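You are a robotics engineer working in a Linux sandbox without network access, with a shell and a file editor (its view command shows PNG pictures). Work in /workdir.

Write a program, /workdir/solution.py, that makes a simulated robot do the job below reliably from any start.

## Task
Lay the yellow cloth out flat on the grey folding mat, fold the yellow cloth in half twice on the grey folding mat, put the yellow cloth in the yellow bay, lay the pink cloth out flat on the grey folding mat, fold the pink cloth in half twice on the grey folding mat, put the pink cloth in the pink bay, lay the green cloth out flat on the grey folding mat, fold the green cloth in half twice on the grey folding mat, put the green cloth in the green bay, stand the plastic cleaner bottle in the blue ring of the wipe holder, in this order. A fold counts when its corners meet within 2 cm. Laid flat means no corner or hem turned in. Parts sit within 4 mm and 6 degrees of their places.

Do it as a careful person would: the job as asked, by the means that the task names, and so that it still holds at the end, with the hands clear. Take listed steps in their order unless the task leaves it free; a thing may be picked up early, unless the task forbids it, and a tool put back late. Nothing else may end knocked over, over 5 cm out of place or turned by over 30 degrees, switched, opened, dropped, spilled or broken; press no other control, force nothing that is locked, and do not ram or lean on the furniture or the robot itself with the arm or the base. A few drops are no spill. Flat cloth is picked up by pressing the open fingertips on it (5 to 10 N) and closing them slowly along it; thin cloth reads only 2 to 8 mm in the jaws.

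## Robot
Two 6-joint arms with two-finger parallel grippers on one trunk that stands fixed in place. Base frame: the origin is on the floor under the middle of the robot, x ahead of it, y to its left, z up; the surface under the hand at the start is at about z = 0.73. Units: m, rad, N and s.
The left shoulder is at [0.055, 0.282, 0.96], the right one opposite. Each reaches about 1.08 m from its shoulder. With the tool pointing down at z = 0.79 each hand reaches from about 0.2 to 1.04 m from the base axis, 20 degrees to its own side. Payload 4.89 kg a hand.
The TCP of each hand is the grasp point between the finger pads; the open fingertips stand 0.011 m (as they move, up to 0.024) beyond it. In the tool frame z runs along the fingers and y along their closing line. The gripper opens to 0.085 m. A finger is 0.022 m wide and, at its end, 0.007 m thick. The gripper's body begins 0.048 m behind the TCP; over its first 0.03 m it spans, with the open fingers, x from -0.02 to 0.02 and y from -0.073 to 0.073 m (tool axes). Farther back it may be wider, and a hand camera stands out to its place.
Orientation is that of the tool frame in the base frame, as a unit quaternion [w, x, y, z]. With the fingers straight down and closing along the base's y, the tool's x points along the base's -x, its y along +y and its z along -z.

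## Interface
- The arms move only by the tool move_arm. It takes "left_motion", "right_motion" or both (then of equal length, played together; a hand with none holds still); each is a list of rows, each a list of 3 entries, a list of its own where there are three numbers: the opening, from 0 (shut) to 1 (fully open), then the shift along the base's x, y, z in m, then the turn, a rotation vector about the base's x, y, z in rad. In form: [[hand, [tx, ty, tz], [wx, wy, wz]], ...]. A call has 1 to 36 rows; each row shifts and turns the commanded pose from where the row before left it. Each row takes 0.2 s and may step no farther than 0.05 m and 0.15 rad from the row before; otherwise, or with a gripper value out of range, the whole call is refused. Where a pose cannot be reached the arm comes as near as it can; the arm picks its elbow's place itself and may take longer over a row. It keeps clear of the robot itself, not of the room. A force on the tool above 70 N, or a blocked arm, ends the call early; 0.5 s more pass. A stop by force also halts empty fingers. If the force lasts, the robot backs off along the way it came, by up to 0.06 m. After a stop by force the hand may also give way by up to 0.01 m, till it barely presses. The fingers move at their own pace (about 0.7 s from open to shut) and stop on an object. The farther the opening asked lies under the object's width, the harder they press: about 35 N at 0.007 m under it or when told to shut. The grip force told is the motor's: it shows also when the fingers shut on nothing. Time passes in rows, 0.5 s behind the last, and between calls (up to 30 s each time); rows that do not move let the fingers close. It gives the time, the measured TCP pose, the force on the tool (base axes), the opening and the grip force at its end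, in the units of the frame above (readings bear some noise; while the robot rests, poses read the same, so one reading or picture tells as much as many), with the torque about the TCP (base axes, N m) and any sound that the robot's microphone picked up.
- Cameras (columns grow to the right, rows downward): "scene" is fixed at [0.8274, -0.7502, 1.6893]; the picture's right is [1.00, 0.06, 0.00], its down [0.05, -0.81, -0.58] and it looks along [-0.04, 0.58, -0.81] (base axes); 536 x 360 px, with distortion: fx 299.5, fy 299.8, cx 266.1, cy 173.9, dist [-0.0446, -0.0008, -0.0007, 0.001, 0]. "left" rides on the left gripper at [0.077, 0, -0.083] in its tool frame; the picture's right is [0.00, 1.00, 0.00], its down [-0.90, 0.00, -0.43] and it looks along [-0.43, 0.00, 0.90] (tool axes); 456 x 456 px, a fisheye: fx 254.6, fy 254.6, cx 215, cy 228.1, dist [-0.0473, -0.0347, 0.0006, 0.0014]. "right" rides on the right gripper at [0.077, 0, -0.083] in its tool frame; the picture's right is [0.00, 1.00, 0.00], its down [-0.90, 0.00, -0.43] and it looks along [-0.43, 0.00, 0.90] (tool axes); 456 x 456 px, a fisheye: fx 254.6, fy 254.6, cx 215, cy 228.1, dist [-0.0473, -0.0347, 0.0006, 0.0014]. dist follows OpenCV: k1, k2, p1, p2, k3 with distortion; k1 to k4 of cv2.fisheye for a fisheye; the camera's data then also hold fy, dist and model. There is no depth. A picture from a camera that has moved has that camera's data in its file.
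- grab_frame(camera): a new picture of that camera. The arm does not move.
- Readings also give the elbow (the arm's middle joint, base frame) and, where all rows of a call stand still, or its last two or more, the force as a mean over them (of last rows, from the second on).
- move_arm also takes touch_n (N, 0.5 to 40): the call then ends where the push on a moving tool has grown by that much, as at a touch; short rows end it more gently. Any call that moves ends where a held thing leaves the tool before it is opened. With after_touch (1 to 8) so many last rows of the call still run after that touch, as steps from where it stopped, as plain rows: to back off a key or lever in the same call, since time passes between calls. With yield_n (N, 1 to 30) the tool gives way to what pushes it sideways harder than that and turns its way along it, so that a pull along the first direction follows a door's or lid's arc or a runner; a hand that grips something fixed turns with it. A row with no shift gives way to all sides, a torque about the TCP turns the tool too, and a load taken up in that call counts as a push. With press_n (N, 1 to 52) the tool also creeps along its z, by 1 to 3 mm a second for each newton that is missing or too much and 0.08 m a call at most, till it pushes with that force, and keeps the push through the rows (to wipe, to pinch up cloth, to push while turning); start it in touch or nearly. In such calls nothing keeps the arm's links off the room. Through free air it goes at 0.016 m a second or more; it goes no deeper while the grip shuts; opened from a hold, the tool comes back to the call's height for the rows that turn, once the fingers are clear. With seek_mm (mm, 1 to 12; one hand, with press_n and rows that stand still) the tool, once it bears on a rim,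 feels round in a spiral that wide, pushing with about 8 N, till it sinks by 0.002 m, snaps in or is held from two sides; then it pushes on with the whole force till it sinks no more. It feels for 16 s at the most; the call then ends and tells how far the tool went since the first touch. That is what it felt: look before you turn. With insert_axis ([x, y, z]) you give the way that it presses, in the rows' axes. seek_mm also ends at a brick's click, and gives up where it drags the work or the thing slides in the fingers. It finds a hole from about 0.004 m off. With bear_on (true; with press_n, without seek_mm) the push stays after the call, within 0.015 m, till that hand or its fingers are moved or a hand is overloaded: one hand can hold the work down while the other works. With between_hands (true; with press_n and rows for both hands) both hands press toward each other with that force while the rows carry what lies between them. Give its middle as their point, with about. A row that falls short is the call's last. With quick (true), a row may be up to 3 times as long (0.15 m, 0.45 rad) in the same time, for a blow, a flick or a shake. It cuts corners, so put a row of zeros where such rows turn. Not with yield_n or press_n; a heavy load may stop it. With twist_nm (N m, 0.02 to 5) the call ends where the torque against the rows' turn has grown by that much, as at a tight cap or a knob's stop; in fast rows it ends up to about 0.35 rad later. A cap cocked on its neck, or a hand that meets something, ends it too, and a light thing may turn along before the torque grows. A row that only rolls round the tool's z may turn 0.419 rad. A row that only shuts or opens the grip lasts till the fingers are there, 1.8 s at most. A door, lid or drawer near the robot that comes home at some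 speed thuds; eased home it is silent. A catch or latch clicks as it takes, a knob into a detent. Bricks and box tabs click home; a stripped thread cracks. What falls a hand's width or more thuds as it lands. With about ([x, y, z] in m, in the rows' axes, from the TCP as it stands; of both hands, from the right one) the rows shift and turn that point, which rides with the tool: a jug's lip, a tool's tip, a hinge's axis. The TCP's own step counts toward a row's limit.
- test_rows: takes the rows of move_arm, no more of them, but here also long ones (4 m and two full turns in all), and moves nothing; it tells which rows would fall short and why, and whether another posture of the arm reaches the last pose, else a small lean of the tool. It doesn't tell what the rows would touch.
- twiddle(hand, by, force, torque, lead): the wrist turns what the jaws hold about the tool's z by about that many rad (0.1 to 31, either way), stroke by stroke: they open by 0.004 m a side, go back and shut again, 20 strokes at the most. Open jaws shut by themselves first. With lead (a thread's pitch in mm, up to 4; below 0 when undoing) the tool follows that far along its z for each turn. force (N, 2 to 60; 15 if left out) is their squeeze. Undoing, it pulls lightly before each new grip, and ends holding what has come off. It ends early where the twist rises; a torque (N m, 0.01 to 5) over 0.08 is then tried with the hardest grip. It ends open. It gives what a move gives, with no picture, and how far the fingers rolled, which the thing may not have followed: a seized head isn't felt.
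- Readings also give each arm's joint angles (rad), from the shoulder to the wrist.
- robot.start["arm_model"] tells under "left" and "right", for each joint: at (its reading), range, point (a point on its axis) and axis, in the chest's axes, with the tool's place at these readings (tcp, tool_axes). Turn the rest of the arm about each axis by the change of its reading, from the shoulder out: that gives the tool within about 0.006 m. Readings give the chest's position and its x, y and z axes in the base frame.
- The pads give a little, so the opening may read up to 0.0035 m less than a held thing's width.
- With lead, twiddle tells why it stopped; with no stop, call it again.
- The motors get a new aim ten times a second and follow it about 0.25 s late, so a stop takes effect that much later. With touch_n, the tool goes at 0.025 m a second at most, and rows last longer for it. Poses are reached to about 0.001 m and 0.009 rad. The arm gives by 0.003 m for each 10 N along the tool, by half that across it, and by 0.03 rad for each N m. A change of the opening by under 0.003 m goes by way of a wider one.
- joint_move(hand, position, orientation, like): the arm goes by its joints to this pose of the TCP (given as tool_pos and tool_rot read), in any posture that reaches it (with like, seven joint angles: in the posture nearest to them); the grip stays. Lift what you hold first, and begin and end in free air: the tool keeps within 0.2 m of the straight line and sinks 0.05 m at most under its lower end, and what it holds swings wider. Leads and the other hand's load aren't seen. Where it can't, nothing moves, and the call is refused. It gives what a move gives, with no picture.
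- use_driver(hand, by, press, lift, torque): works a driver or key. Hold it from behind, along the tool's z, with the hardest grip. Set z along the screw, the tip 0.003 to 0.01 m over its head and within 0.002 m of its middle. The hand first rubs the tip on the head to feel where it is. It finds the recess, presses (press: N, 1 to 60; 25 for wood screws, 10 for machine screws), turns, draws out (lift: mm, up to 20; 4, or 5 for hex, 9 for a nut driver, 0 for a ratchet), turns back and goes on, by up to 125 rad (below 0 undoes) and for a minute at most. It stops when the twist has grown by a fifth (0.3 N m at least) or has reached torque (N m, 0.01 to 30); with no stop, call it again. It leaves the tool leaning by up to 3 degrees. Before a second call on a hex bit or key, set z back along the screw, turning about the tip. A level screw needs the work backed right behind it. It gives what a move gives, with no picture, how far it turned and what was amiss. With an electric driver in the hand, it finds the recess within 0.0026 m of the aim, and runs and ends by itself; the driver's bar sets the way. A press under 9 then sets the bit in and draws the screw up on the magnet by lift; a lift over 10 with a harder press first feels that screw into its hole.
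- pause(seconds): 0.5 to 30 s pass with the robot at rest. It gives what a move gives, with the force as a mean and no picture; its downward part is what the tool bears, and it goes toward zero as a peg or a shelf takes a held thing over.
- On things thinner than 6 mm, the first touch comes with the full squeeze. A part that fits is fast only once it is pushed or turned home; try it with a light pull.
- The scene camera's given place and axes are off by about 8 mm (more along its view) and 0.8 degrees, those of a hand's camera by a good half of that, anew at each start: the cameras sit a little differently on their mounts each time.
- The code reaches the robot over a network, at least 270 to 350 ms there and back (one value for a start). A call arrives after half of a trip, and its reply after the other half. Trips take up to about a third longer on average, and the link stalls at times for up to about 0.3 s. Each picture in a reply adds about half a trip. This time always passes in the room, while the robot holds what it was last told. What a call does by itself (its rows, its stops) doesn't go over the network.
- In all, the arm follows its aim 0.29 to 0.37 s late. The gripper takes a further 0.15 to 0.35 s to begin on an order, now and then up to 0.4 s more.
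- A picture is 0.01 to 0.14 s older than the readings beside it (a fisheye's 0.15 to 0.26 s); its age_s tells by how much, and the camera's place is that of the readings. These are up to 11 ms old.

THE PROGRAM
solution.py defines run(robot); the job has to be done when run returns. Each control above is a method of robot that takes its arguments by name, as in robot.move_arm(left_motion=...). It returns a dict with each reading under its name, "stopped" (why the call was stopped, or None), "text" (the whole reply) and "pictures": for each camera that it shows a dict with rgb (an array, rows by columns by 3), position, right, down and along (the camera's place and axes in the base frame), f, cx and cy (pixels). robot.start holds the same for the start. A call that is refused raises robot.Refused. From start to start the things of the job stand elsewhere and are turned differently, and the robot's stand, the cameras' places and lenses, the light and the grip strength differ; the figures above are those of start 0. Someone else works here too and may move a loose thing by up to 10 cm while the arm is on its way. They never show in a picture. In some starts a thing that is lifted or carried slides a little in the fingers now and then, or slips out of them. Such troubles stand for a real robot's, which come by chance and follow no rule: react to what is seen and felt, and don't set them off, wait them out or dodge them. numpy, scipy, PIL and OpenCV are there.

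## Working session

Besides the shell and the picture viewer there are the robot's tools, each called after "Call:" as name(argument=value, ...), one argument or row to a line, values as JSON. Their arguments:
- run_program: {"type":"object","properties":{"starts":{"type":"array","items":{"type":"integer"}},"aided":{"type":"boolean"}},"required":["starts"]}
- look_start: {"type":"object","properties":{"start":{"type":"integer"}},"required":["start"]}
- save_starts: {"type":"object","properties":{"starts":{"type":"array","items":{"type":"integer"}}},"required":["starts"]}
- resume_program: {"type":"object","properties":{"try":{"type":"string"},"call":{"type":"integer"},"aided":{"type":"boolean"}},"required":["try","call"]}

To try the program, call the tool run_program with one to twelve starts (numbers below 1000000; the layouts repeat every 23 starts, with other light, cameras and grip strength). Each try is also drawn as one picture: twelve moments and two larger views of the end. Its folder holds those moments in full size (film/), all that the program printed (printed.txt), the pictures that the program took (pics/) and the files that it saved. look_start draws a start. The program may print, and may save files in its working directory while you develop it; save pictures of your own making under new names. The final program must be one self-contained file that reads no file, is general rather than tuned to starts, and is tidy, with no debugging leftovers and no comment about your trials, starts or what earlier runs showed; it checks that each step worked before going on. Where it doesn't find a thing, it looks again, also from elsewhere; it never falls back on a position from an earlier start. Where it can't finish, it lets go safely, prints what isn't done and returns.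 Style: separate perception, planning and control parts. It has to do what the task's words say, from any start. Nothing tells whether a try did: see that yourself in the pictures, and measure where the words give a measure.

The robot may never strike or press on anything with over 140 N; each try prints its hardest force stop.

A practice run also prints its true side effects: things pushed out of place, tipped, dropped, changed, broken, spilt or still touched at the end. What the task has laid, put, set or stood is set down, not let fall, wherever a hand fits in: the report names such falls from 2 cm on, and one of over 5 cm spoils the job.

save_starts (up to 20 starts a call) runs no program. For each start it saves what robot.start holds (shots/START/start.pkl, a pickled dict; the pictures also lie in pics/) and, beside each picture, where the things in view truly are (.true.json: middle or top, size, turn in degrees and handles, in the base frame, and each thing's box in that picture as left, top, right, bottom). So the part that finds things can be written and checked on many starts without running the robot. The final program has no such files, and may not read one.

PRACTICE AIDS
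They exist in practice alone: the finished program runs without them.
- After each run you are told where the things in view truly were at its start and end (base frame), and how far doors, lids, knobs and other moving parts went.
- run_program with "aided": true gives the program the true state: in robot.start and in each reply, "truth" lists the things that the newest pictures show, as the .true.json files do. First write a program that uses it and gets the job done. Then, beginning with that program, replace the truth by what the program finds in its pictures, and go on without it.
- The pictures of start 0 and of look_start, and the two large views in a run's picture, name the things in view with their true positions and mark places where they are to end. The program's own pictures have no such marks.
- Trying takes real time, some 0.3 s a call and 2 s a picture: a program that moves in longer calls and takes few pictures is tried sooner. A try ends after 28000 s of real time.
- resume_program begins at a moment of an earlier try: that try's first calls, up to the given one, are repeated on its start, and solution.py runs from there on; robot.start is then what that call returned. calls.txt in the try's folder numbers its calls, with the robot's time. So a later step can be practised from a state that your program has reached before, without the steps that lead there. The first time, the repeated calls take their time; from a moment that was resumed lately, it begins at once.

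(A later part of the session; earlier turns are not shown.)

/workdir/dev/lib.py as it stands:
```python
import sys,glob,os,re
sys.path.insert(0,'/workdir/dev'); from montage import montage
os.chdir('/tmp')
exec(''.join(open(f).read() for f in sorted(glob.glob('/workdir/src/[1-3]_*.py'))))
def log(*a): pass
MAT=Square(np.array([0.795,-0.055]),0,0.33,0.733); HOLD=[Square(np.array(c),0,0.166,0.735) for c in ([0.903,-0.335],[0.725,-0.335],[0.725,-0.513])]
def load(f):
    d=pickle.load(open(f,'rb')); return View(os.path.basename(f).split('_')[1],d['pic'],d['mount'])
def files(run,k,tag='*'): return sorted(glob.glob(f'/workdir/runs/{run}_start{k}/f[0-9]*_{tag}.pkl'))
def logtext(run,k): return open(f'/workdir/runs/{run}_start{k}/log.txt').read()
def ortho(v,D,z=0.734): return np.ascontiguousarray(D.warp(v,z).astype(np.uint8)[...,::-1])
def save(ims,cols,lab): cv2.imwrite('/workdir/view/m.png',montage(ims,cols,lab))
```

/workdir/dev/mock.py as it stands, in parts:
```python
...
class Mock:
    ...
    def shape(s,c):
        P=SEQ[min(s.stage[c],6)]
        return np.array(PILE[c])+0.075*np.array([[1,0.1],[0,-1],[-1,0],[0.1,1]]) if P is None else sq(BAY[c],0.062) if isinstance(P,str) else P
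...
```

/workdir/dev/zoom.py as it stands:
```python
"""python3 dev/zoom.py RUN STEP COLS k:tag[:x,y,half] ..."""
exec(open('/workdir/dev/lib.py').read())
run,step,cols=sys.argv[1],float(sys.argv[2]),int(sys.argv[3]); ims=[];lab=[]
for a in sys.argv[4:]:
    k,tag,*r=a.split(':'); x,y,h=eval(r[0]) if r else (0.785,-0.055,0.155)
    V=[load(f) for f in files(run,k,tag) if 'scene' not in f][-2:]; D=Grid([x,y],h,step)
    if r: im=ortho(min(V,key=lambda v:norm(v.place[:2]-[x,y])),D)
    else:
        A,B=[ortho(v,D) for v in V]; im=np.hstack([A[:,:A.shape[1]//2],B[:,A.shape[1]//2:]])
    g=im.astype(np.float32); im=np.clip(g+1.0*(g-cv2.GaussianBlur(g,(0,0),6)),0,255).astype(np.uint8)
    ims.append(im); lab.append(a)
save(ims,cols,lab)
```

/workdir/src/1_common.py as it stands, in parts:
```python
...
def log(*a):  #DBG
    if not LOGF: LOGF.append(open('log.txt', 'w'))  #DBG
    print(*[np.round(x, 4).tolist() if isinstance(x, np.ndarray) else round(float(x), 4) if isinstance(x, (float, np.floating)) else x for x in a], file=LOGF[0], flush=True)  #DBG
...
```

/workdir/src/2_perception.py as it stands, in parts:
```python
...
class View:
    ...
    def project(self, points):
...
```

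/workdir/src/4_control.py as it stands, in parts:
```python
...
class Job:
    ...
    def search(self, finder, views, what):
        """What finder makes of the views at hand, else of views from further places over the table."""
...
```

View /workdir/start0/pics/000_scene.png

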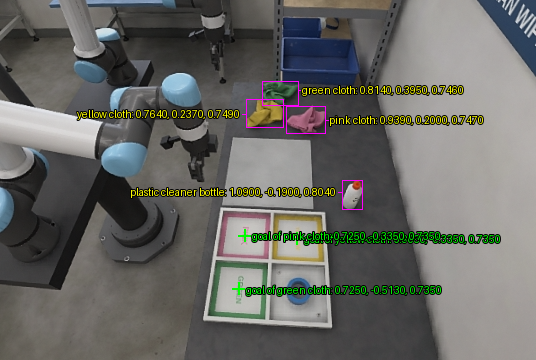

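Call:
run_program(
  starts=[0,1,2,3,4,5,6,7,8,9,10,11],
)

```text
start 0: the program ran to its end; ended at 240 s after 99 calls; force stops 0; side effects: none; picture: runs/009_start0/film.png
truly, at the start (base frame, m): yellow cloth middle [0.764, 0.237, 0.749]; grey folding mat top [0.795, -0.055, 0.733], turned -90.0 degrees; yellow bay top [0.903, -0.335, 0.735], turned -90.0 degrees; pink cloth middle [0.939, 0.2, 0.747]; pink bay top [0.725, -0.335, 0.735], turned -90.0 degrees; green cloth middle [0.814, 0.395, 0.746]; green bay top [0.725, -0.513, 0.735], turned -90.0 degrees; plastic cleaner bottle middle [1.09, -0.19, 0.804], turned 61.0 degrees
truly, at the end (base frame, m): yellow cloth middle [0.816, -0.072, 0.738]; grey folding mat top [0.795, -0.055, 0.733], turned -90.0 degrees; yellow bay top [0.903, -0.335, 0.735], turned -90.0 degrees; pink cloth middle [0.939, 0.2, 0.747]; pink bay top [0.725, -0.335, 0.735], turned -90.0 degrees; green cloth middle [0.814, 0.395, 0.746]; green bay top [0.725, -0.513, 0.735], turned -90.0 degrees; plastic cleaner bottle middle [1.09, -0.19, 0.804], turned 61.0 degrees

start 1: the program ran to its end; ended at 265 s after 101 calls; force stops 0; side effects: none; picture: runs/009_start1/film.png
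truly, at the start (base frame, m): yellow cloth middle [0.72, 0.205, 0.744]; grey folding mat top [0.795, -0.055, 0.733], turned -90.0 degrees; yellow bay top [0.903, -0.335, 0.735], turned -90.0 degrees; pink cloth middle [0.978, 0.183, 0.748]; pink bay top [0.725, -0.335, 0.735], turned -90.0 degrees; green cloth middle [0.814, 0.395, 0.746]; green bay top [0.725, -0.513, 0.735], turned -90.0 degrees; plastic cleaner bottle middle [1.058, -0.077, 0.804], turned 41.0 degrees; sample cup middle [0.88, 0.65, 1.13], turned 180.0 degrees
truly, at the end (base frame, m): yellow cloth middle [0.72, 0.211, 0.744]; grey folding mat top [0.795, -0.055, 0.733], turned -90.0 degrees; yellow bay top [0.903, -0.335, 0.735], turned -90.0 degrees; pink cloth middle [0.736, -0.096, 0.746]; pink bay top [0.725, -0.335, 0.735], turned -90.0 degrees; green cloth middle [0.814, 0.395, 0.746]; green bay top [0.725, -0.513, 0.735], turned -90.0 degrees; plastic cleaner bottle middle [1.058, -0.077, 0.804], turned 41.0 degrees

start 2: the program ran to its end; ended at 238 s after 93 calls; force stops 0; side effects: none; picture: runs/009_start2/film.png
truly, at the start (base frame, m): yellow cloth middle [0.764, 0.237, 0.749]; grey folding mat top [0.795, -0.055, 0.733], turned -90.0 degrees; yellow bay top [0.903, -0.335, 0.735], turned -90.0 degrees; pink cloth middle [0.978, 0.19, 0.747]; pink bay top [0.725, -0.335, 0.735], turned -90.0 degrees; green cloth middle [0.814, 0.395, 0.746]; green bay top [0.725, -0.513, 0.735], turned -90.0 degrees; plastic cleaner bottle middle [1.098, -0.3, 0.804], turned -100.0 degrees
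truly, at the end (base frame, m): yellow cloth middle [0.764, 0.237, 0.749]; grey folding mat top [0.795, -0.055, 0.733], turned -90.0 degrees; yellow bay top [0.903, -0.335, 0.735], turned -90.0 degrees; pink cloth middle [0.734, -0.037, 0.743]; pink bay top [0.725, -0.335, 0.735], turned -90.0 degrees; green cloth middle [0.814, 0.395, 0.746]; green bay top [0.725, -0.513, 0.735], turned -90.0 degrees; plastic cleaner bottle middle [1.098, -0.3, 0.804], turned -100.0 degrees

start 3: the program ran to its end; ended at 30 s after 16 calls; force stops 0; side effects: none; picture: runs/009_start3/film.png
truly, at the start (base frame, m): yellow cloth middle [0.735, 0.182, 0.748]; grey folding mat top [0.795, -0.055, 0.733], turned -90.0 degrees; yellow bay top [0.903, -0.335, 0.735], turned -90.0 degrees; pink cloth middle [0.95, 0.228, 0.757]; pink bay top [0.725, -0.335, 0.735], turned -90.0 degrees; green cloth middle [0.814, 0.395, 0.746]; green bay top [0.725, -0.513, 0.735], turned -90.0 degrees; plastic cleaner bottle middle [1.048, -0.154, 0.804], turned -173.0 degrees
truly, at the end (base frame, m): yellow cloth middle [0.735, 0.182, 0.748]; grey folding mat top [0.795, -0.055, 0.733], turned -90.0 degrees; yellow bay top [0.903, -0.335, 0.735], turned -90.0 degrees; pink cloth middle [0.95, 0.228, 0.757]; pink bay top [0.725, -0.335, 0.735], turned -90.0 degrees; green cloth middle [0.814, 0.395, 0.746]; green bay top [0.725, -0.513, 0.735], turned -90.0 degrees; plastic cleaner bottle middle [1.048, -0.154, 0.804], turned -173.0 degrees
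EXC Setback('there is no free way for the hands')

start 4: the program ran to its end; ended at 285 s after 95 calls; force stops 0; side effects: none; picture: runs/009_start4/film.png
truly, at the start (base frame, m): yellow cloth middle [0.764, 0.237, 0.749]; grey folding mat top [0.795, -0.055, 0.733], turned -90.0 degrees; yellow bay top [0.903, -0.335, 0.735], turned -90.0 degrees; pink cloth middle [0.953, 0.199, 0.751]; pink bay top [0.725, -0.335, 0.735], turned -90.0 degrees; green cloth middle [0.814, 0.395, 0.746]; green bay top [0.725, -0.513, 0.735], turned -90.0 degrees; plastic cleaner bottle middle [1.073, -0.264, 0.804], turned 43.0 degrees
truly, at the end (base frame, m): yellow cloth middle [0.832, 0.033, 0.744]; grey folding mat top [0.795, -0.055, 0.733], turned -90.0 degrees; yellow bay top [0.903, -0.335, 0.735], turned -90.0 degrees; pink cloth middle [0.953, 0.199, 0.751]; pink bay top [0.725, -0.335, 0.735], turned -90.0 degrees; green cloth middle [0.814, 0.395, 0.746]; green bay top [0.725, -0.513, 0.735], turned -90.0 degrees; plastic cleaner bottle middle [1.073, -0.264, 0.804], turned 43.0 degrees

start 5: the program ran to its end; ended at 253 s after 96 calls; force stops 0; side effects: none; picture: runs/009_start5/film.png
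truly, at the start (base frame, m): yellow cloth middle [0.763, 0.237, 0.749]; grey folding mat top [0.795, -0.055, 0.733], turned -90.0 degrees; yellow bay top [0.903, -0.335, 0.735], turned -90.0 degrees; pink cloth middle [0.93, 0.23, 0.752]; pink bay top [0.725, -0.335, 0.735], turned -90.0 degrees; green cloth middle [0.813, 0.396, 0.746]; green bay top [0.725, -0.513, 0.735], turned -90.0 degrees; plastic cleaner bottle middle [1.033, -0.081, 0.804], turned -171.0 degrees; sample cup middle [0.88, 0.65, 1.13], turned -180.0 degrees; sample cup middle [0.97, 0.64, 1.13], turned -180.0 degrees
truly, at the end (base frame, m): yellow cloth middle [0.721, 0.004, 0.745]; grey folding mat top [0.795, -0.055, 0.733], turned -90.0 degrees; yellow bay top [0.903, -0.335, 0.735], turned -90.0 degrees; pink cloth middle [0.93, 0.23, 0.752]; pink bay top [0.725, -0.335, 0.735], turned -90.0 degrees; green cloth middle [0.813, 0.396, 0.746]; green bay top [0.725, -0.513, 0.735], turned -90.0 degrees; plastic cleaner bottle middle [1.033, -0.081, 0.804], turned -171.0 degrees

start 6: the program ran to its end; ended at 225 s after 89 calls; force stops 0; side effects: none; picture: runs/009_start6/film.png
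truly, at the start (base frame, m): yellow cloth middle [0.764, 0.237, 0.749]; grey folding mat top [0.795, -0.055, 0.733], turned -90.0 degrees; yellow bay top [0.903, -0.335, 0.735], turned -90.0 degrees; pink cloth middle [0.958, 0.182, 0.748]; pink bay top [0.725, -0.335, 0.735], turned -90.0 degrees; green cloth middle [0.814, 0.395, 0.746]; green bay top [0.725, -0.513, 0.735], turned -90.0 degrees; plastic cleaner bottle middle [1.066, -0.302, 0.804], turned -122.0 degrees
truly, at the end (base frame, m): yellow cloth middle [0.923, -0.302, 0.751]; grey folding mat top [0.795, -0.055, 0.733], turned -90.0 degrees; yellow bay top [0.903, -0.335, 0.735], turned -90.0 degrees; pink cloth middle [0.958, 0.182, 0.748]; pink bay top [0.725, -0.335, 0.735], turned -90.0 degrees; green cloth middle [0.814, 0.395, 0.746]; green bay top [0.725, -0.513, 0.735], turned -90.0 degrees; plastic cleaner bottle middle [1.066, -0.302, 0.804], turned -122.0 degrees; sample cup middle [0.88, 0.65, 1.13], turned 180.0 degrees

start 7: the program ran to its end; ended at 252 s after 102 calls; force stops 0; side effects: none; picture: runs/009_start7/film.png
truly, at the start (base frame, m): yellow cloth middle [0.764, 0.237, 0.749]; grey folding mat top [0.795, -0.055, 0.733], turned -90.0 degrees; yellow bay top [0.903, -0.335, 0.735], turned -90.0 degrees; pink cloth middle [0.997, 0.22, 0.746]; pink bay top [0.725, -0.335, 0.735], turned -90.0 degrees; green cloth middle [0.814, 0.395, 0.746]; green bay top [0.725, -0.513, 0.735], turned -90.0 degrees; plastic cleaner bottle middle [1.047, -0.223, 0.804], turned -159.0 degrees
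truly, at the end (base frame, m): yellow cloth middle [0.741, -0.022, 0.742]; grey folding mat top [0.795, -0.055, 0.733], turned -90.0 degrees; yellow bay top [0.903, -0.335, 0.735], turned -90.0 degrees; pink cloth middle [0.997, 0.22, 0.746]; pink bay top [0.725, -0.335, 0.735], turned -90.0 degrees; green cloth middle [0.814, 0.395, 0.746]; green bay top [0.725, -0.513, 0.735], turned -90.0 degrees; plastic cleaner bottle middle [1.047, -0.223, 0.804], turned -159.0 degrees

start 8: the program ran to its end; ended at 270 s after 101 calls; force stops 0; side effects: none; picture: runs/009_start8/film.png
truly, at the start (base frame, m): yellow cloth middle [0.764, 0.237, 0.749]; grey folding mat top [0.795, -0.055, 0.733], turned -90.0 degrees; yellow bay top [0.903, -0.335, 0.735], turned -90.0 degrees; pink cloth middle [0.963, 0.195, 0.75]; pink bay top [0.725, -0.335, 0.735], turned -90.0 degrees; green cloth middle [0.814, 0.395, 0.746]; green bay top [0.725, -0.513, 0.735], turned -90.0 degrees; plastic cleaner bottle middle [1.075, -0.225, 0.804], turned 47.0 degrees; sample cup middle [0.88, 0.65, 1.13], turned 180.0 degrees
truly, at the end (base frame, m): yellow cloth middle [0.77, 0.239, 0.746]; grey folding mat top [0.795, -0.055, 0.733], turned -90.0 degrees; yellow bay top [0.903, -0.335, 0.735], turned -90.0 degrees; pink cloth middle [0.852, -0.045, 0.743]; pink bay top [0.725, -0.335, 0.735], turned -90.0 degrees; green cloth middle [0.814, 0.395, 0.746]; green bay top [0.725, -0.513, 0.735], turned -90.0 degrees; plastic cleaner bottle middle [1.075, -0.225, 0.804], turned 47.0 degrees

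start 9: the program ran to its end; ended at 259 s after 101 calls; force stops 0; side effects: none; picture: runs/009_start9/film.png
truly, at the start (base frame, m): yellow cloth middle [0.764, 0.237, 0.749]; grey folding mat top [0.795, -0.055, 0.733], turned -90.0 degrees; yellow bay top [0.903, -0.335, 0.735], turned -90.0 degrees; pink cloth middle [0.961, 0.199, 0.75]; pink bay top [0.725, -0.335, 0.735], turned -90.0 degrees; green cloth middle [0.814, 0.395, 0.746]; green bay top [0.725, -0.513, 0.735], turned -90.0 degrees; plastic cleaner bottle middle [1.048, -0.27, 0.804], turned -96.0 degrees; sample cup middle [0.88, 0.65, 1.13], turned 180.0 degrees
truly, at the end (base frame, m): yellow cloth middle [0.741, 0.001, 0.745]; grey folding mat top [0.795, -0.055, 0.733], turned -90.0 degrees; yellow bay top [0.903, -0.335, 0.735], turned -90.0 degrees; pink cloth middle [0.961, 0.199, 0.75]; pink bay top [0.725, -0.335, 0.735], turned -90.0 degrees; green cloth middle [0.814, 0.395, 0.746]; green bay top [0.725, -0.513, 0.735], turned -90.0 degrees; plastic cleaner bottle middle [1.048, -0.27, 0.804], turned -96.0 degrees

start 10: the program ran to its end; ended at 298 s after 113 calls; force stops 0; side effects: none; picture: runs/009_start10/film.png
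truly, at the start (base frame, m): yellow cloth middle [0.764, 0.237, 0.749]; grey folding mat top [0.795, -0.055, 0.733], turned -90.0 degrees; yellow bay top [0.903, -0.335, 0.735], turned -90.0 degrees; pink cloth middle [0.945, 0.173, 0.745]; pink bay top [0.725, -0.335, 0.735], turned -90.0 degrees; green cloth middle [0.814, 0.395, 0.746]; green bay top [0.725, -0.513, 0.735], turned -90.0 degrees; plastic cleaner bottle middle [1.031, -0.02, 0.804], turned 36.0 degrees
truly, at the end (base frame, m): yellow cloth middle [0.86, -0.264, 0.746]; grey folding mat top [0.795, -0.055, 0.733], turned -90.0 degrees; yellow bay top [0.903, -0.335, 0.735], turned -90.0 degrees; pink cloth middle [0.945, 0.173, 0.745]; pink bay top [0.725, -0.335, 0.735], turned -90.0 degrees; green cloth middle [0.814, 0.395, 0.746]; green bay top [0.725, -0.513, 0.735], turned -90.0 degrees; plastic cleaner bottle middle [1.031, -0.02, 0.804], turned 36.0 degrees; sample cup middle [0.88, 0.65, 1.13], turned 180.0 degrees

start 11: the program ran to its end; ended at 239 s after 102 calls; force stops 0; side effects: none; picture: runs/009_start11/film.png
truly, at the start (base frame, m): yellow cloth middle [0.764, 0.237, 0.749]; grey folding mat top [0.795, -0.055, 0.733], turned -90.0 degrees; yellow bay top [0.903, -0.335, 0.735], turned -90.0 degrees; pink cloth middle [0.969, 0.185, 0.751]; pink bay top [0.725, -0.335, 0.735], turned -90.0 degrees; green cloth middle [0.814, 0.395, 0.746]; green bay top [0.725, -0.513, 0.735], turned -90.0 degrees; plastic cleaner bottle middle [1.068, -0.187, 0.804], turned -11.0 degrees
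truly, at the end (base frame, m): yellow cloth middle [0.874, -0.306, 0.748]; grey folding mat top [0.795, -0.055, 0.733], turned -90.0 degrees; yellow bay top [0.903, -0.335, 0.735], turned -90.0 degrees; pink cloth middle [0.969, 0.185, 0.751]; pink bay top [0.725, -0.335, 0.735], turned -90.0 degrees; green cloth middle [0.814, 0.395, 0.746]; green bay top [0.725, -0.513, 0.735], turned -90.0 degrees; plastic cleaner bottle middle [1.068, -0.187, 0.804], turned -11.0 degrees; sample cup middle [0.88, 0.65, 1.13], turned 180.0 degrees
```

```bash
cd /workdir && python3 dev/seq.py 009 0.002 10 0 1 2 4 5 6 && cp view/m.png view/m1.png && python3 dev/seq.py 009 0.002 10 7 8 9 10 11 && tail -15 runs/009_start3/log.txt
```

```text
         ~~~~^^^^^^^
  File "solution.py", line 1319, in run
    cloth = job.see(colour); q = cloth.quad
  File "solution.py", line 1213, in see
    views = self.views_of(spot)
  File "solution.py", line 1170, in views_of
    return [self.views_from(goal, [hand])[0] for goal in goals]
            ~~~~~~~~~~~~~~~^^^^^^^^^^^^^^
  File "solution.py", line 1164, in views_from
    self.go(goal)
    ~~~~~~~^^^^^^
  File "solution.py", line 1158, in go
    raise Setback("there is no free way for the hands")
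<run_path>.Setback: there is no free way for the hands
```

View /workdir/view/m1.png

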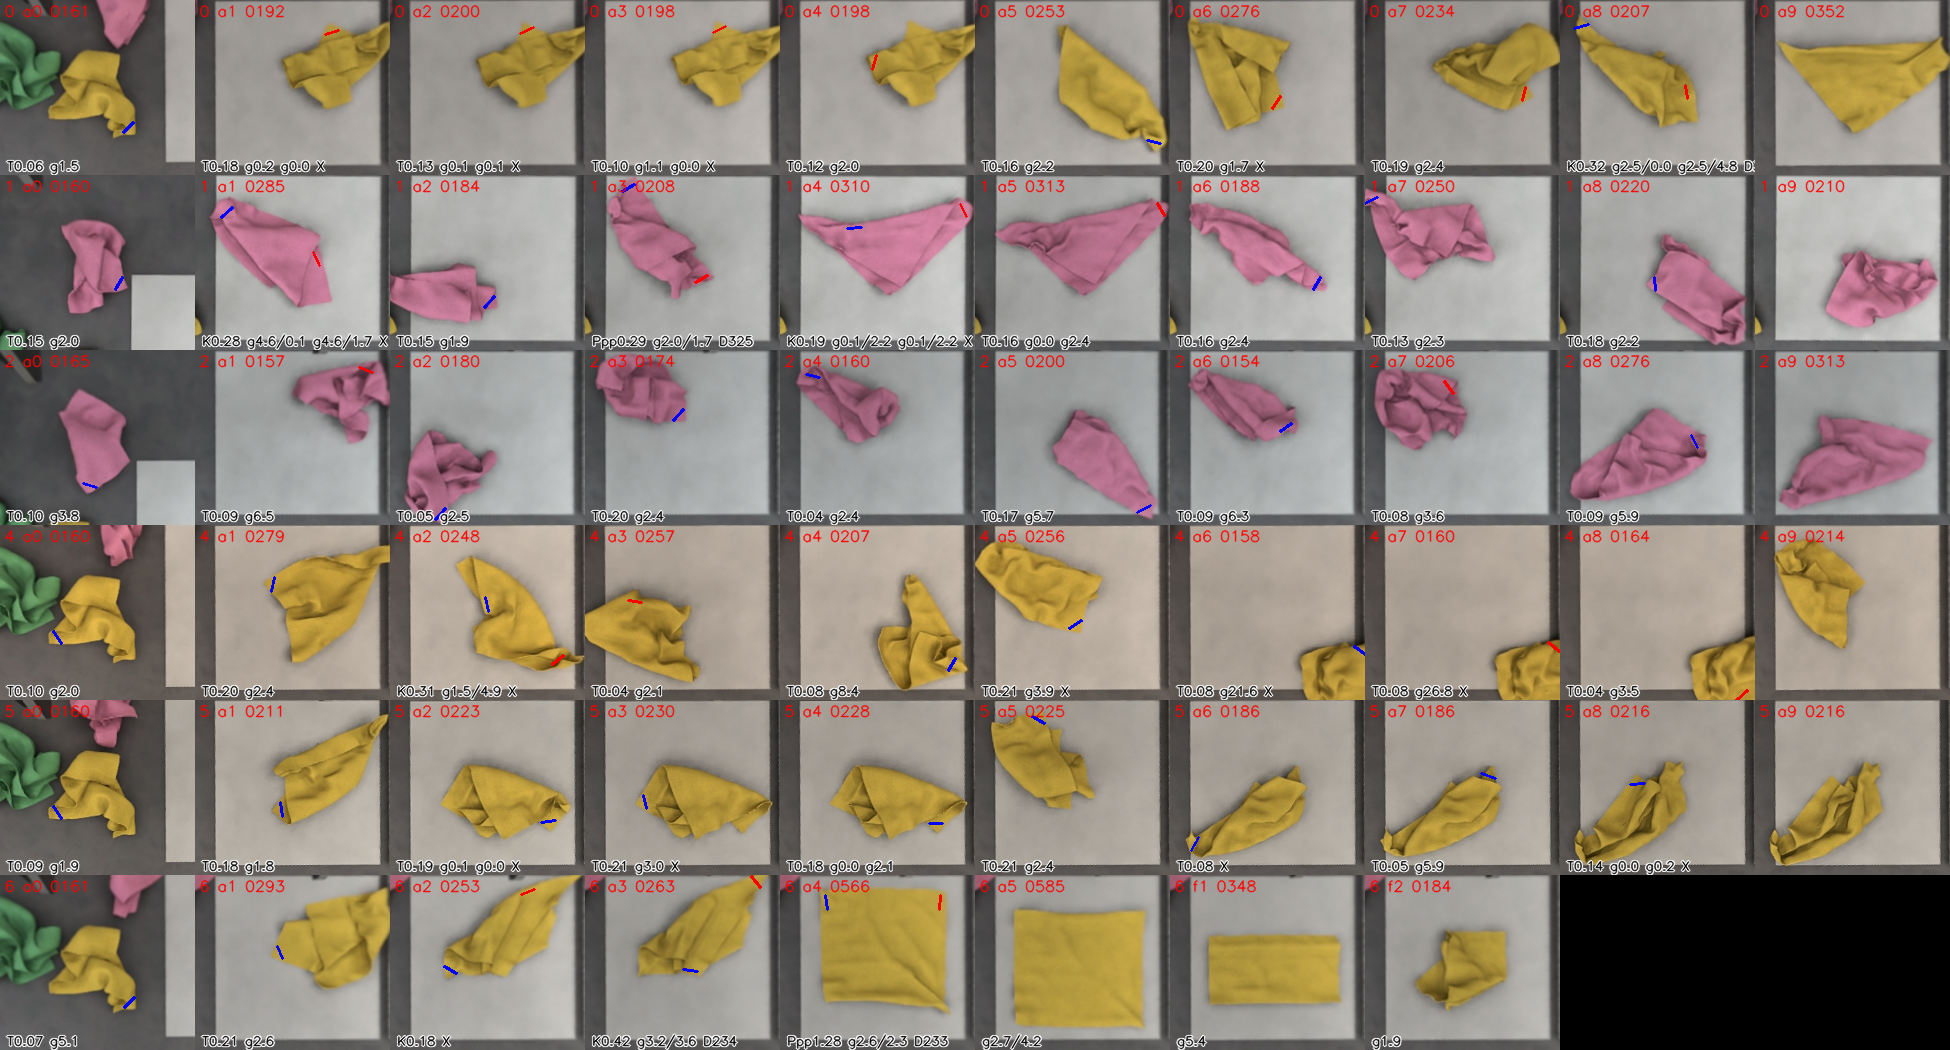

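View /workdir/view/m.png

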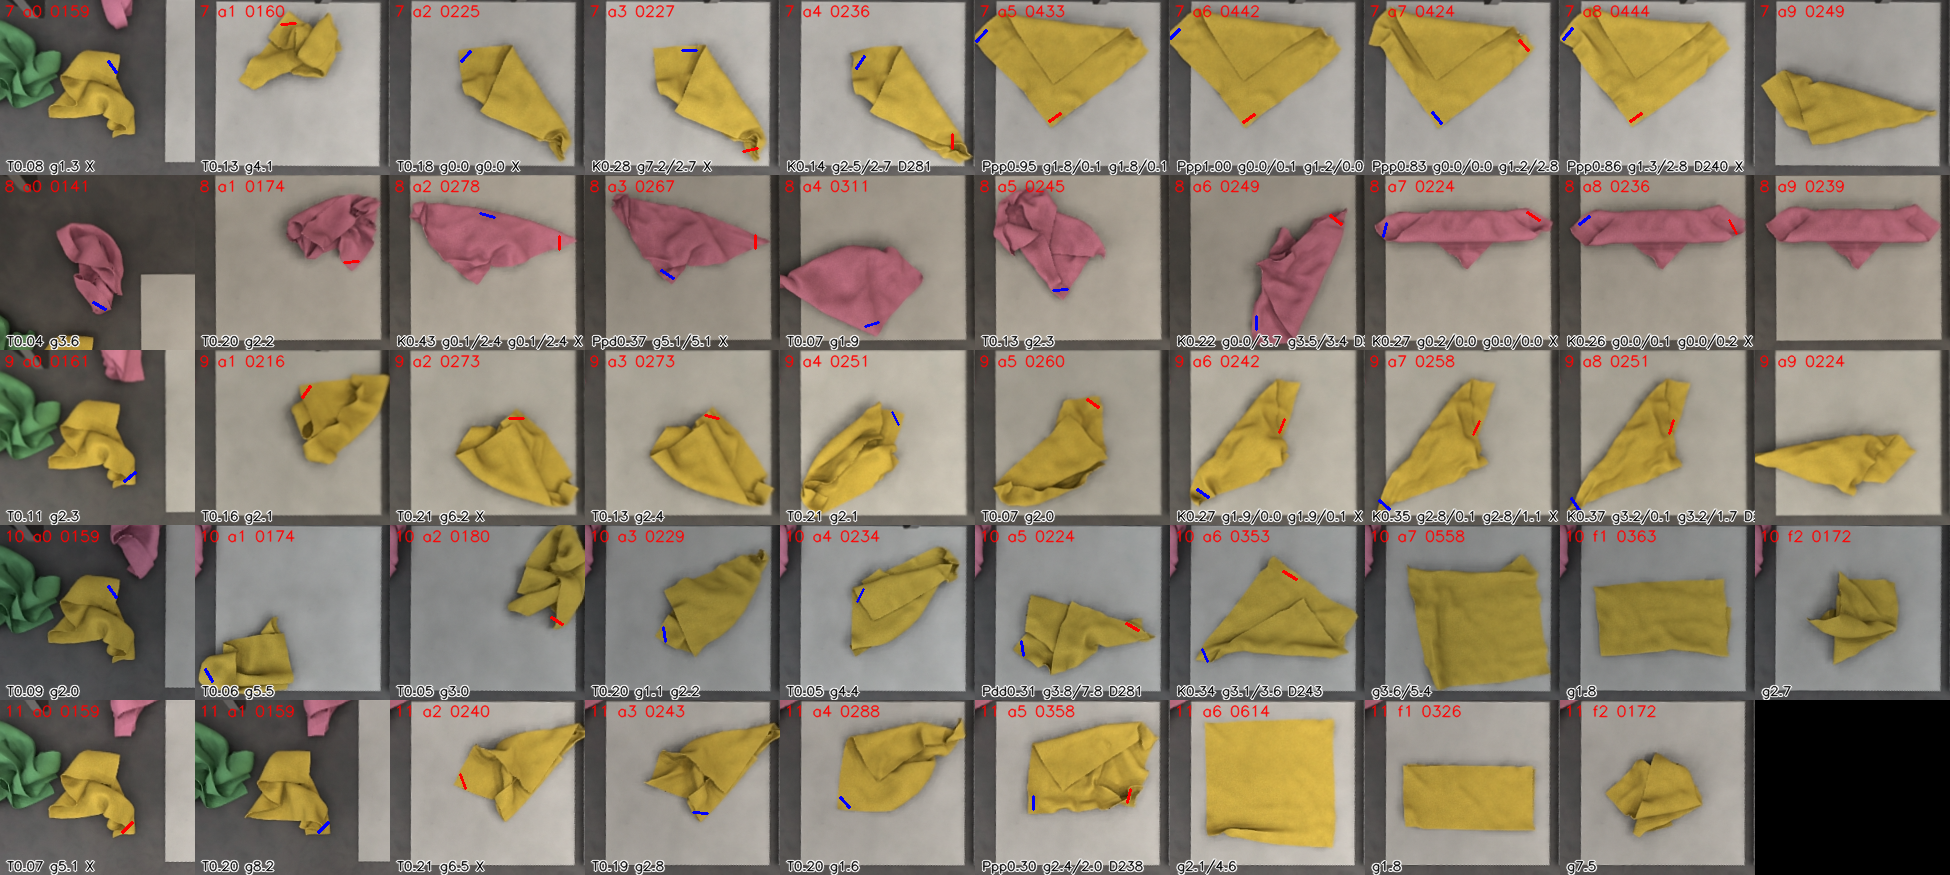

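```bash
cd /workdir
cat dev/pinches.py; sed -n 1,200p runs/009_start7/log.txt | grep -n -A14 'SEE a5' | cut -c1-260; grep -h SETBACK runs/009_start*/log.txt | cut -c1-110 | sort | uniq -c | sort -rn
```

```text
import sys,re,glob
for f in sorted(glob.glob(f'/workdir/runs/{sys.argv[1]}_start*/log.txt')):
    C=[]
    for l in open(f):
        if l.startswith('t '): C.append([float(l.split()[1]),l,{}])
        elif l.startswith(('     left','     right')):
            m=re.search(r'(\w+) \[(.*?)\].*lean (\S+) F \[(.*?)\] gap (\S+) (\S+)',l); C[-1][2][m[1]]=(eval(m[2]),float(m[3]),eval(m[4]),1000*float(m[5]),float(m[6]))
    o=[]
    for i,(t,l,H) in enumerate(C[:-1]):
        if 'press_n' in l and all(v[3]<15 for v in H.values()):
            o.append('%.1fs '%(t-C[i-1][0])+','.join('F%.0f %.1f/%.0f>%.1f/%.0f'%(v[2][2],v[3],v[4],*C[i+1][2].get(h,[0]*5)[3:]) for h,v in H.items()))
    print(f.split('/')[3][9:],' | '.join(o))
175:SEE a5 area 0.0433 centre [0.8615, 0.0006] sides [0.2911, 0.2875, 0.1476, 0.2947] gaps [0.0011, 0.0498, 0.0011, 0.0566] stray 0.0238 skew 0.9883 yaw 0.6528
176-options [('Ppp', 0.95), ('Ppp', 0.85), ('Ppd', 0.09), ('K', 0.07), ('K', 0.07), ('Ppd', 0.05)]
177-spread -1.0 turn 0.8307 {'left': np.float64(0.7597931701160396), 'right': np.float64(0.8844785435265852)}
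178-chosen Ppp0.95 {'left': ([0.889, 0.138], 0.8), 'right': ([0.726, -0.009], -2.46)}
179-t 141.4 real 460 rows 11 {} []
180-     left [0.8874, 0.138, 0.7611] err [-1.2, 0.3, 1.7] yaw 0.80 lean 0.00 F [-0.4, 0.1, -0.2] gap 0.0245 0.0
181-     right [0.7256, -0.0088, 0.7589] err [-0.3, -0.0, -0.5] yaw 0.68 lean 0.00 F [-0.5, 0.4, 1.1] gap 0.0239 0.1
182-t 148.2 real 488 rows 10 {'press_n': 9} []
183-     left [0.8899, 0.138, 0.7556] err [1.1, 0.1, -3.8] yaw 0.80 lean 0.00 F [0.5, 0.8, 9.2] gap 0.0018 30.4
184-     right [0.726, -0.0088, 0.7585] err [0.3, 0.2, -0.9] yaw 0.68 lean 0.00 F [-1.1, 1.5, 8.8] gap 0.0001 25.2
185-PINCH {'left': 0.0018, 'right': 0.0001}
186-t 150.2 real 496 rows 5 {} []
187-     right [0.7322, -0.0101, 0.7587] err [-0.7, -0.6, -0.7] yaw 0.68 lean 0.00 F [-0.3, 0.1, 1.7] gap 0.0241 0.0
188-t 155.2 real 515 rows 10 {'press_n': 9} []
189-     right [0.7321, -0.0092, 0.7584] err [-0.6, 0.5, -1.0] yaw 0.68 lean 0.00 F [0.8, 0.4, 8.7] gap 0.0001 25.3
     15 SETBACK the fingers shut on nothing
      5 SETBACK stopped in row 4 (right hand): the held thing left the tool; the commanded pose is now the measured on
      3 SETBACK the cloth slipped out
      2 SETBACK stopped in row 5 (right hand): the held thing left the tool; the commanded pose is now the measured on
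      2 SETBACK stopped in row 3 (left hand): the held thing left the tool; the commanded pose is now the measured one
      1 SETBACK stopped in row 8 (left hand): the held thing left the tool; the commanded pose is now the measured one
      1 SETBACK stopped in row 7 (left hand): the held thing left the tool; the commanded pose is now the measured one
      1 SETBACK stopped in row 4 (left hand): the held thing left the tool; the commanded pose is now the measured one
      1 SETBACK stopped in row 13 (left hand): the held thing left the tool; the commanded pose is now the measured on
      1 SETBACK stopped in row 12 (right hand): the held thing left the tool; the commanded pose is now the measured o
```

```bash
cd /workdir && cat > dev/pinches.py <<'E'
"""python3 dev/pinches.py RUN : one line per pinch"""
import sys,re,glob,collections
import numpy as np
out=[]
for f in sorted(glob.glob(f'/workdir/runs/{sys.argv[1]}_start*/log.txt')):
    C=[];mode='';tag='';k=f.split('/')[3][9:]
    for l in open(f):
        if l.startswith('MODE'): mode=l.split()[1]
        if l.startswith('SEE'): tag=l.split()[1]
        if l.startswith('t '): C.append([float(l.split()[1]),l,{}])
        elif l.startswith(('     left','     right')):
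            m=re.search(r'(\w+) \[(.*?)\].*lean (\S+) F \[(.*?)\] gap (\S+) (\S+)',l); C[-1][2][m[1]]=(eval(m[2]),float(m[3]),eval(m[4]),1000*float(m[5]),float(m[6]))
        elif l.startswith('PINCH'):
            i=max(j for j in range(len(C)) if 'press_n' in C[j][1])
            for h,v in C[i][2].items():
                out.append(dict(k=k,tag=tag,mode=mode,h=h,gap0=round(C[i-1][2][h][3]),lean=v[1],p=v[0],F=v[2],gap=C[-1][2][h][3],gf=C[-1][2][h][4],dt=C[i][0]-C[i-1][0],n=len(C[i][2])))
if __name__=='__main__':
    for key in ('mode','gap0','h','n'):
        D=collections.defaultdict(list)
        for o in out: D[o[key]].append(o['gap'])
        print(key,{k:'%d/%d'%(sum(g<1.3 for g in v),len(v)) for k,v in sorted(D.items())})
    print('lean>0.05',sum(o['gap']<1.3 for o in out if o['lean']>0.05),sum(o['lean']>0.05 for o in out))
    if len(sys.argv)>2:
        for o in out:
            if o['gap']<1.3: print(o['k'],o['tag'],o['mode'],o['h'],o['gap0'],'lean',o['lean'],o['p'],o['F'],'%.1f %.0f dt%.1f'%(o['gap'],o['gf'],o['dt']))
E
python3 dev/pinches.py 009 1; python3 dev/pinches.py 008
```

```text
mode {'A': '8/37', 'C': '20/62', 'D': '16/51'}
gap0 {23: '3/3', 24: '30/67', 25: '1/4', 26: '0/1', 27: '0/1', 29: '0/3', 30: '8/58', 31: '2/7', 40: '0/6'}
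h {'left': '21/82', 'right': '23/68'}
n {1: '20/88', 2: '24/62'}
lean>0.05 2 7
0 a1 C right 24 lean 0.0 (0.8969, -0.1226, 0.7587) (2.4, -0.2, 8.7) 0.2 1 dt2.6
0 a1 C right 24 lean 0.0 (0.8882, -0.1235, 0.759) (-1.0, 3.6, 7.7) 0.0 23 dt3.0
0 a2 A right 24 lean 0.0 (0.9009, -0.1225, 0.7584) (1.7, 0.1, 7.9) 0.1 28 dt3.2
0 a2 A right 24 lean 0.0 (0.8939, -0.1249, 0.7585) (-2.2, 1.2, 9.4) 0.1 28 dt3.1
0 a3 A right 25 lean 0.0 (0.9026, -0.1177, 0.7585) (-0.2, -0.6, 10.2) 1.1 33 dt2.9
0 a3 A right 24 lean 0.0 (0.8958, -0.1218, 0.7583) (-0.3, 0.2, 8.9) 0.0 28 dt2.9
0 a8 A right 24 lean 0.0 (0.7777, -0.1032, 0.7583) (-1.4, 0.4, 8.9) 0.0 24 dt3.2
1 a1 A right 30 lean 0.0 (0.7935, -0.0924, 0.7583) (1.9, 1.8, 9.9) 0.1 27 dt6.6
1 a4 D left 30 lean 0.0 (0.8545, 0.0013, 0.7596) (-0.4, -3.3, 9.4) 0.1 27 dt4.4
1 a4 D left 30 lean 0.0 (0.8496, 0.0025, 0.7596) (-0.7, -0.4, 9.3) 0.1 27 dt4.4
1 a5 D right 31 lean 0.0 (0.8926, -0.222, 0.7582) (-2.7, 0.4, 8.9) 0.0 25 dt4.4
10 a3 C left 30 lean 0.0 (0.7432, -0.0091, 0.7588) (-1.8, 0.1, 8.4) 1.1 19 dt3.0
5 a2 C left 24 lean 0.0 (0.719, -0.166, 0.7587) (1.0, 1.4, 8.8) 0.1 6 dt2.8
5 a2 C left 24 lean 0.0 (0.7241, -0.1659, 0.7589) (-1.2, 0.0, 10.2) 0.0 0 dt2.4
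5 a4 D left 24 lean 0.0 (0.7156, -0.1605, 0.7586) (-1.0, 2.3, 9.2) 0.0 1 dt8.5
5 a8 C left 24 lean 0.0 (0.7935, -0.0055, 0.7598) (0.1, -2.9, 8.0) 0.0 21 dt2.6
5 a8 C left 24 lean 0.0 (0.7854, -0.0036, 0.7596) (-0.2, -4.6, 9.8) 0.2 13 dt3.3
7 a2 C left 24 lean 0.0 (0.8486, -0.0014, 0.7586) (-1.0, -0.1, 8.4) 0.0 3 dt2.3
7 a2 C left 24 lean 0.0 (0.8432, -0.0062, 0.7585) (-0.1, -0.3, 11.0) 0.0 8 dt3.1
7 a5 D right 24 lean 0.0 (0.726, -0.0088, 0.7585) (-1.1, 1.5, 8.8) 0.1 25 dt6.8
7 a5 D right 24 lean 0.0 (0.7321, -0.0092, 0.7584) (0.8, 0.4, 8.7) 0.1 25 dt5.0
7 a6 C left 24 lean 0.0 (0.8933, 0.1419, 0.7556) (0.8, 0.6, 8.3) 0.0 6 dt3.4
7 a6 C right 24 lean 0.0 (0.7249, -0.007, 0.7587) (-0.5, -0.2, 9.4) 0.1 18 dt3.4
7 a6 C left 24 lean 0.0 (0.8915, 0.1354, 0.7555) (0.3, -1.6, 7.8) 1.2 30 dt3.1
7 a6 C right 24 lean 0.0 (0.7304, -0.0075, 0.7588) (-3.6, -0.6, 10.1) 0.0 24 dt3.1
7 a7 D left 24 lean 0.0 (0.7257, 0.0067, 0.7583) (-0.8, -0.7, 9.5) 0.0 25 dt6.3
7 a7 D right 24 lean 0.0 (0.8709, -0.167, 0.7584) (0.0, 0.4, 9.6) 0.0 25 dt6.3
7 a7 D left 24 lean 0.0 (0.7316, 0.0065, 0.7585) (-0.4, -1.7, 9.8) 1.2 2 dt8.0
8 a2 D left 24 lean 0.09 (0.879, -0.0446, 0.7594) (-0.5, -1.4, 7.8) 0.1 4 dt8.0
8 a2 D left 24 lean 0.09 (0.8721, -0.0412, 0.7595) (-1.4, -1.2, 7.8) 0.1 3 dt8.2
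8 a6 D left 24 lean 0.0 (0.6649, -0.0226, 0.7582) (-0.9, -1.0, 8.7) 0.0 4 dt8.0
8 a7 C left 24 lean 0.0 (0.8512, 0.1108, 0.7587) (-0.8, 0.4, 9.1) 0.2 23 dt3.3
8 a7 C right 23 lean 0.0 (0.8779, -0.1851, 0.7586) (-1.2, -0.4, 9.1) 0.0 22 dt3.3
8 a7 C left 23 lean 0.0 (0.8497, 0.1062, 0.7587) (0.5, -0.2, 9.2) 0.0 24 dt3.0
8 a7 C right 24 lean 0.0 (0.8729, -0.1823, 0.7587) (-0.5, -0.6, 9.1) 0.0 17 dt3.0
8 a8 D left 24 lean 0.0 (0.8707, 0.1023, 0.7581) (-2.6, 1.0, 10.4) 0.0 29 dt6.5
8 a8 D right 23 lean 0.0 (0.8565, -0.1949, 0.7584) (-1.4, -0.5, 8.5) 0.1 29 dt6.5
8 a8 D left 24 lean 0.0 (0.8657, 0.098, 0.7582) (-0.1, 0.1, 8.4) 0.0 29 dt4.9
8 a8 D right 24 lean 0.0 (0.8529, -0.1896, 0.7583) (-2.7, -0.9, 9.2) 0.2 29 dt4.9
9 a6 C right 30 lean 0.0 (0.8088, -0.0722, 0.7592) (-3.9, 0.1, 9.2) 0.0 4 dt2.8
9 a6 C right 30 lean 0.0 (0.8105, -0.0669, 0.7593) (-4.0, 0.6, 9.5) 0.1 6 dt2.9
9 a7 A right 30 lean 0.0 (0.8049, -0.0715, 0.7591) (-3.1, 1.1, 9.1) 0.1 2 dt6.6
9 a7 A right 30 lean 0.0 (0.8072, -0.0658, 0.7593) (-3.2, 0.6, 8.9) 1.1 32 dt2.7
9 a8 C right 31 lean 0.0 (0.8057, -0.0709, 0.7594) (-4.2, 2.0, 10.8) 0.1 8 dt3.2
mode {'': '5/103'}
gap0 {33: '0/1', 34: '5/92', 35: '0/8', 37: '0/1', 38: '0/1'}
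h {'left': '4/58', 'right': '1/45'}
n {1: '2/37', 2: '3/66'}
lean>0.05 0 2
```

```bash
cd /workdir && cat > dev/raw.py <<'E'
"""python3 dev/raw.py RUN COLS SIZE k:tagglob[:cam] ... raw pictures (scene cropped round the mat)"""
exec(open('/workdir/dev/lib.py').read())
run,cols,size=sys.argv[1],int(sys.argv[2]),int(sys.argv[3]); ims=[];lab=[]
for a in sys.argv[4:]:
    k,tag,*r=a.split(':')
    for f in files(run,k,tag):
        if r and not re.search(r[0],os.path.basename(f)): continue
        v=load(f); im=v.rgb[...,::-1]
        if v.camera=='scene':
            u,w=v.project(np.array([0.77,-0.06,0.88])).astype(int); im=im[max(w-80,0):max(w-80,0)+160,u-80:u+80]
        ims.append(cv2.resize(im,(size,size),interpolation=cv2.INTER_CUBIC if im.shape[0]<size else cv2.INTER_AREA)); lab.append(k+' '+os.path.basename(f)[1:-4])
save(ims,cols,lab)
E
python3 dev/raw.py 009 7 270 6:p[123] 10:p[123] 11:p[123]; cp view/m.png view/m1.png; python3 dev/zoom.py 009 0.0008 4 6:a5 6:f1 6:f2 6:bay:0.903,-0.335,0.155 11:a6 11:f1 11:f2 11:bay:0.903,-0.335,0.155
```

```text
(no output)
```

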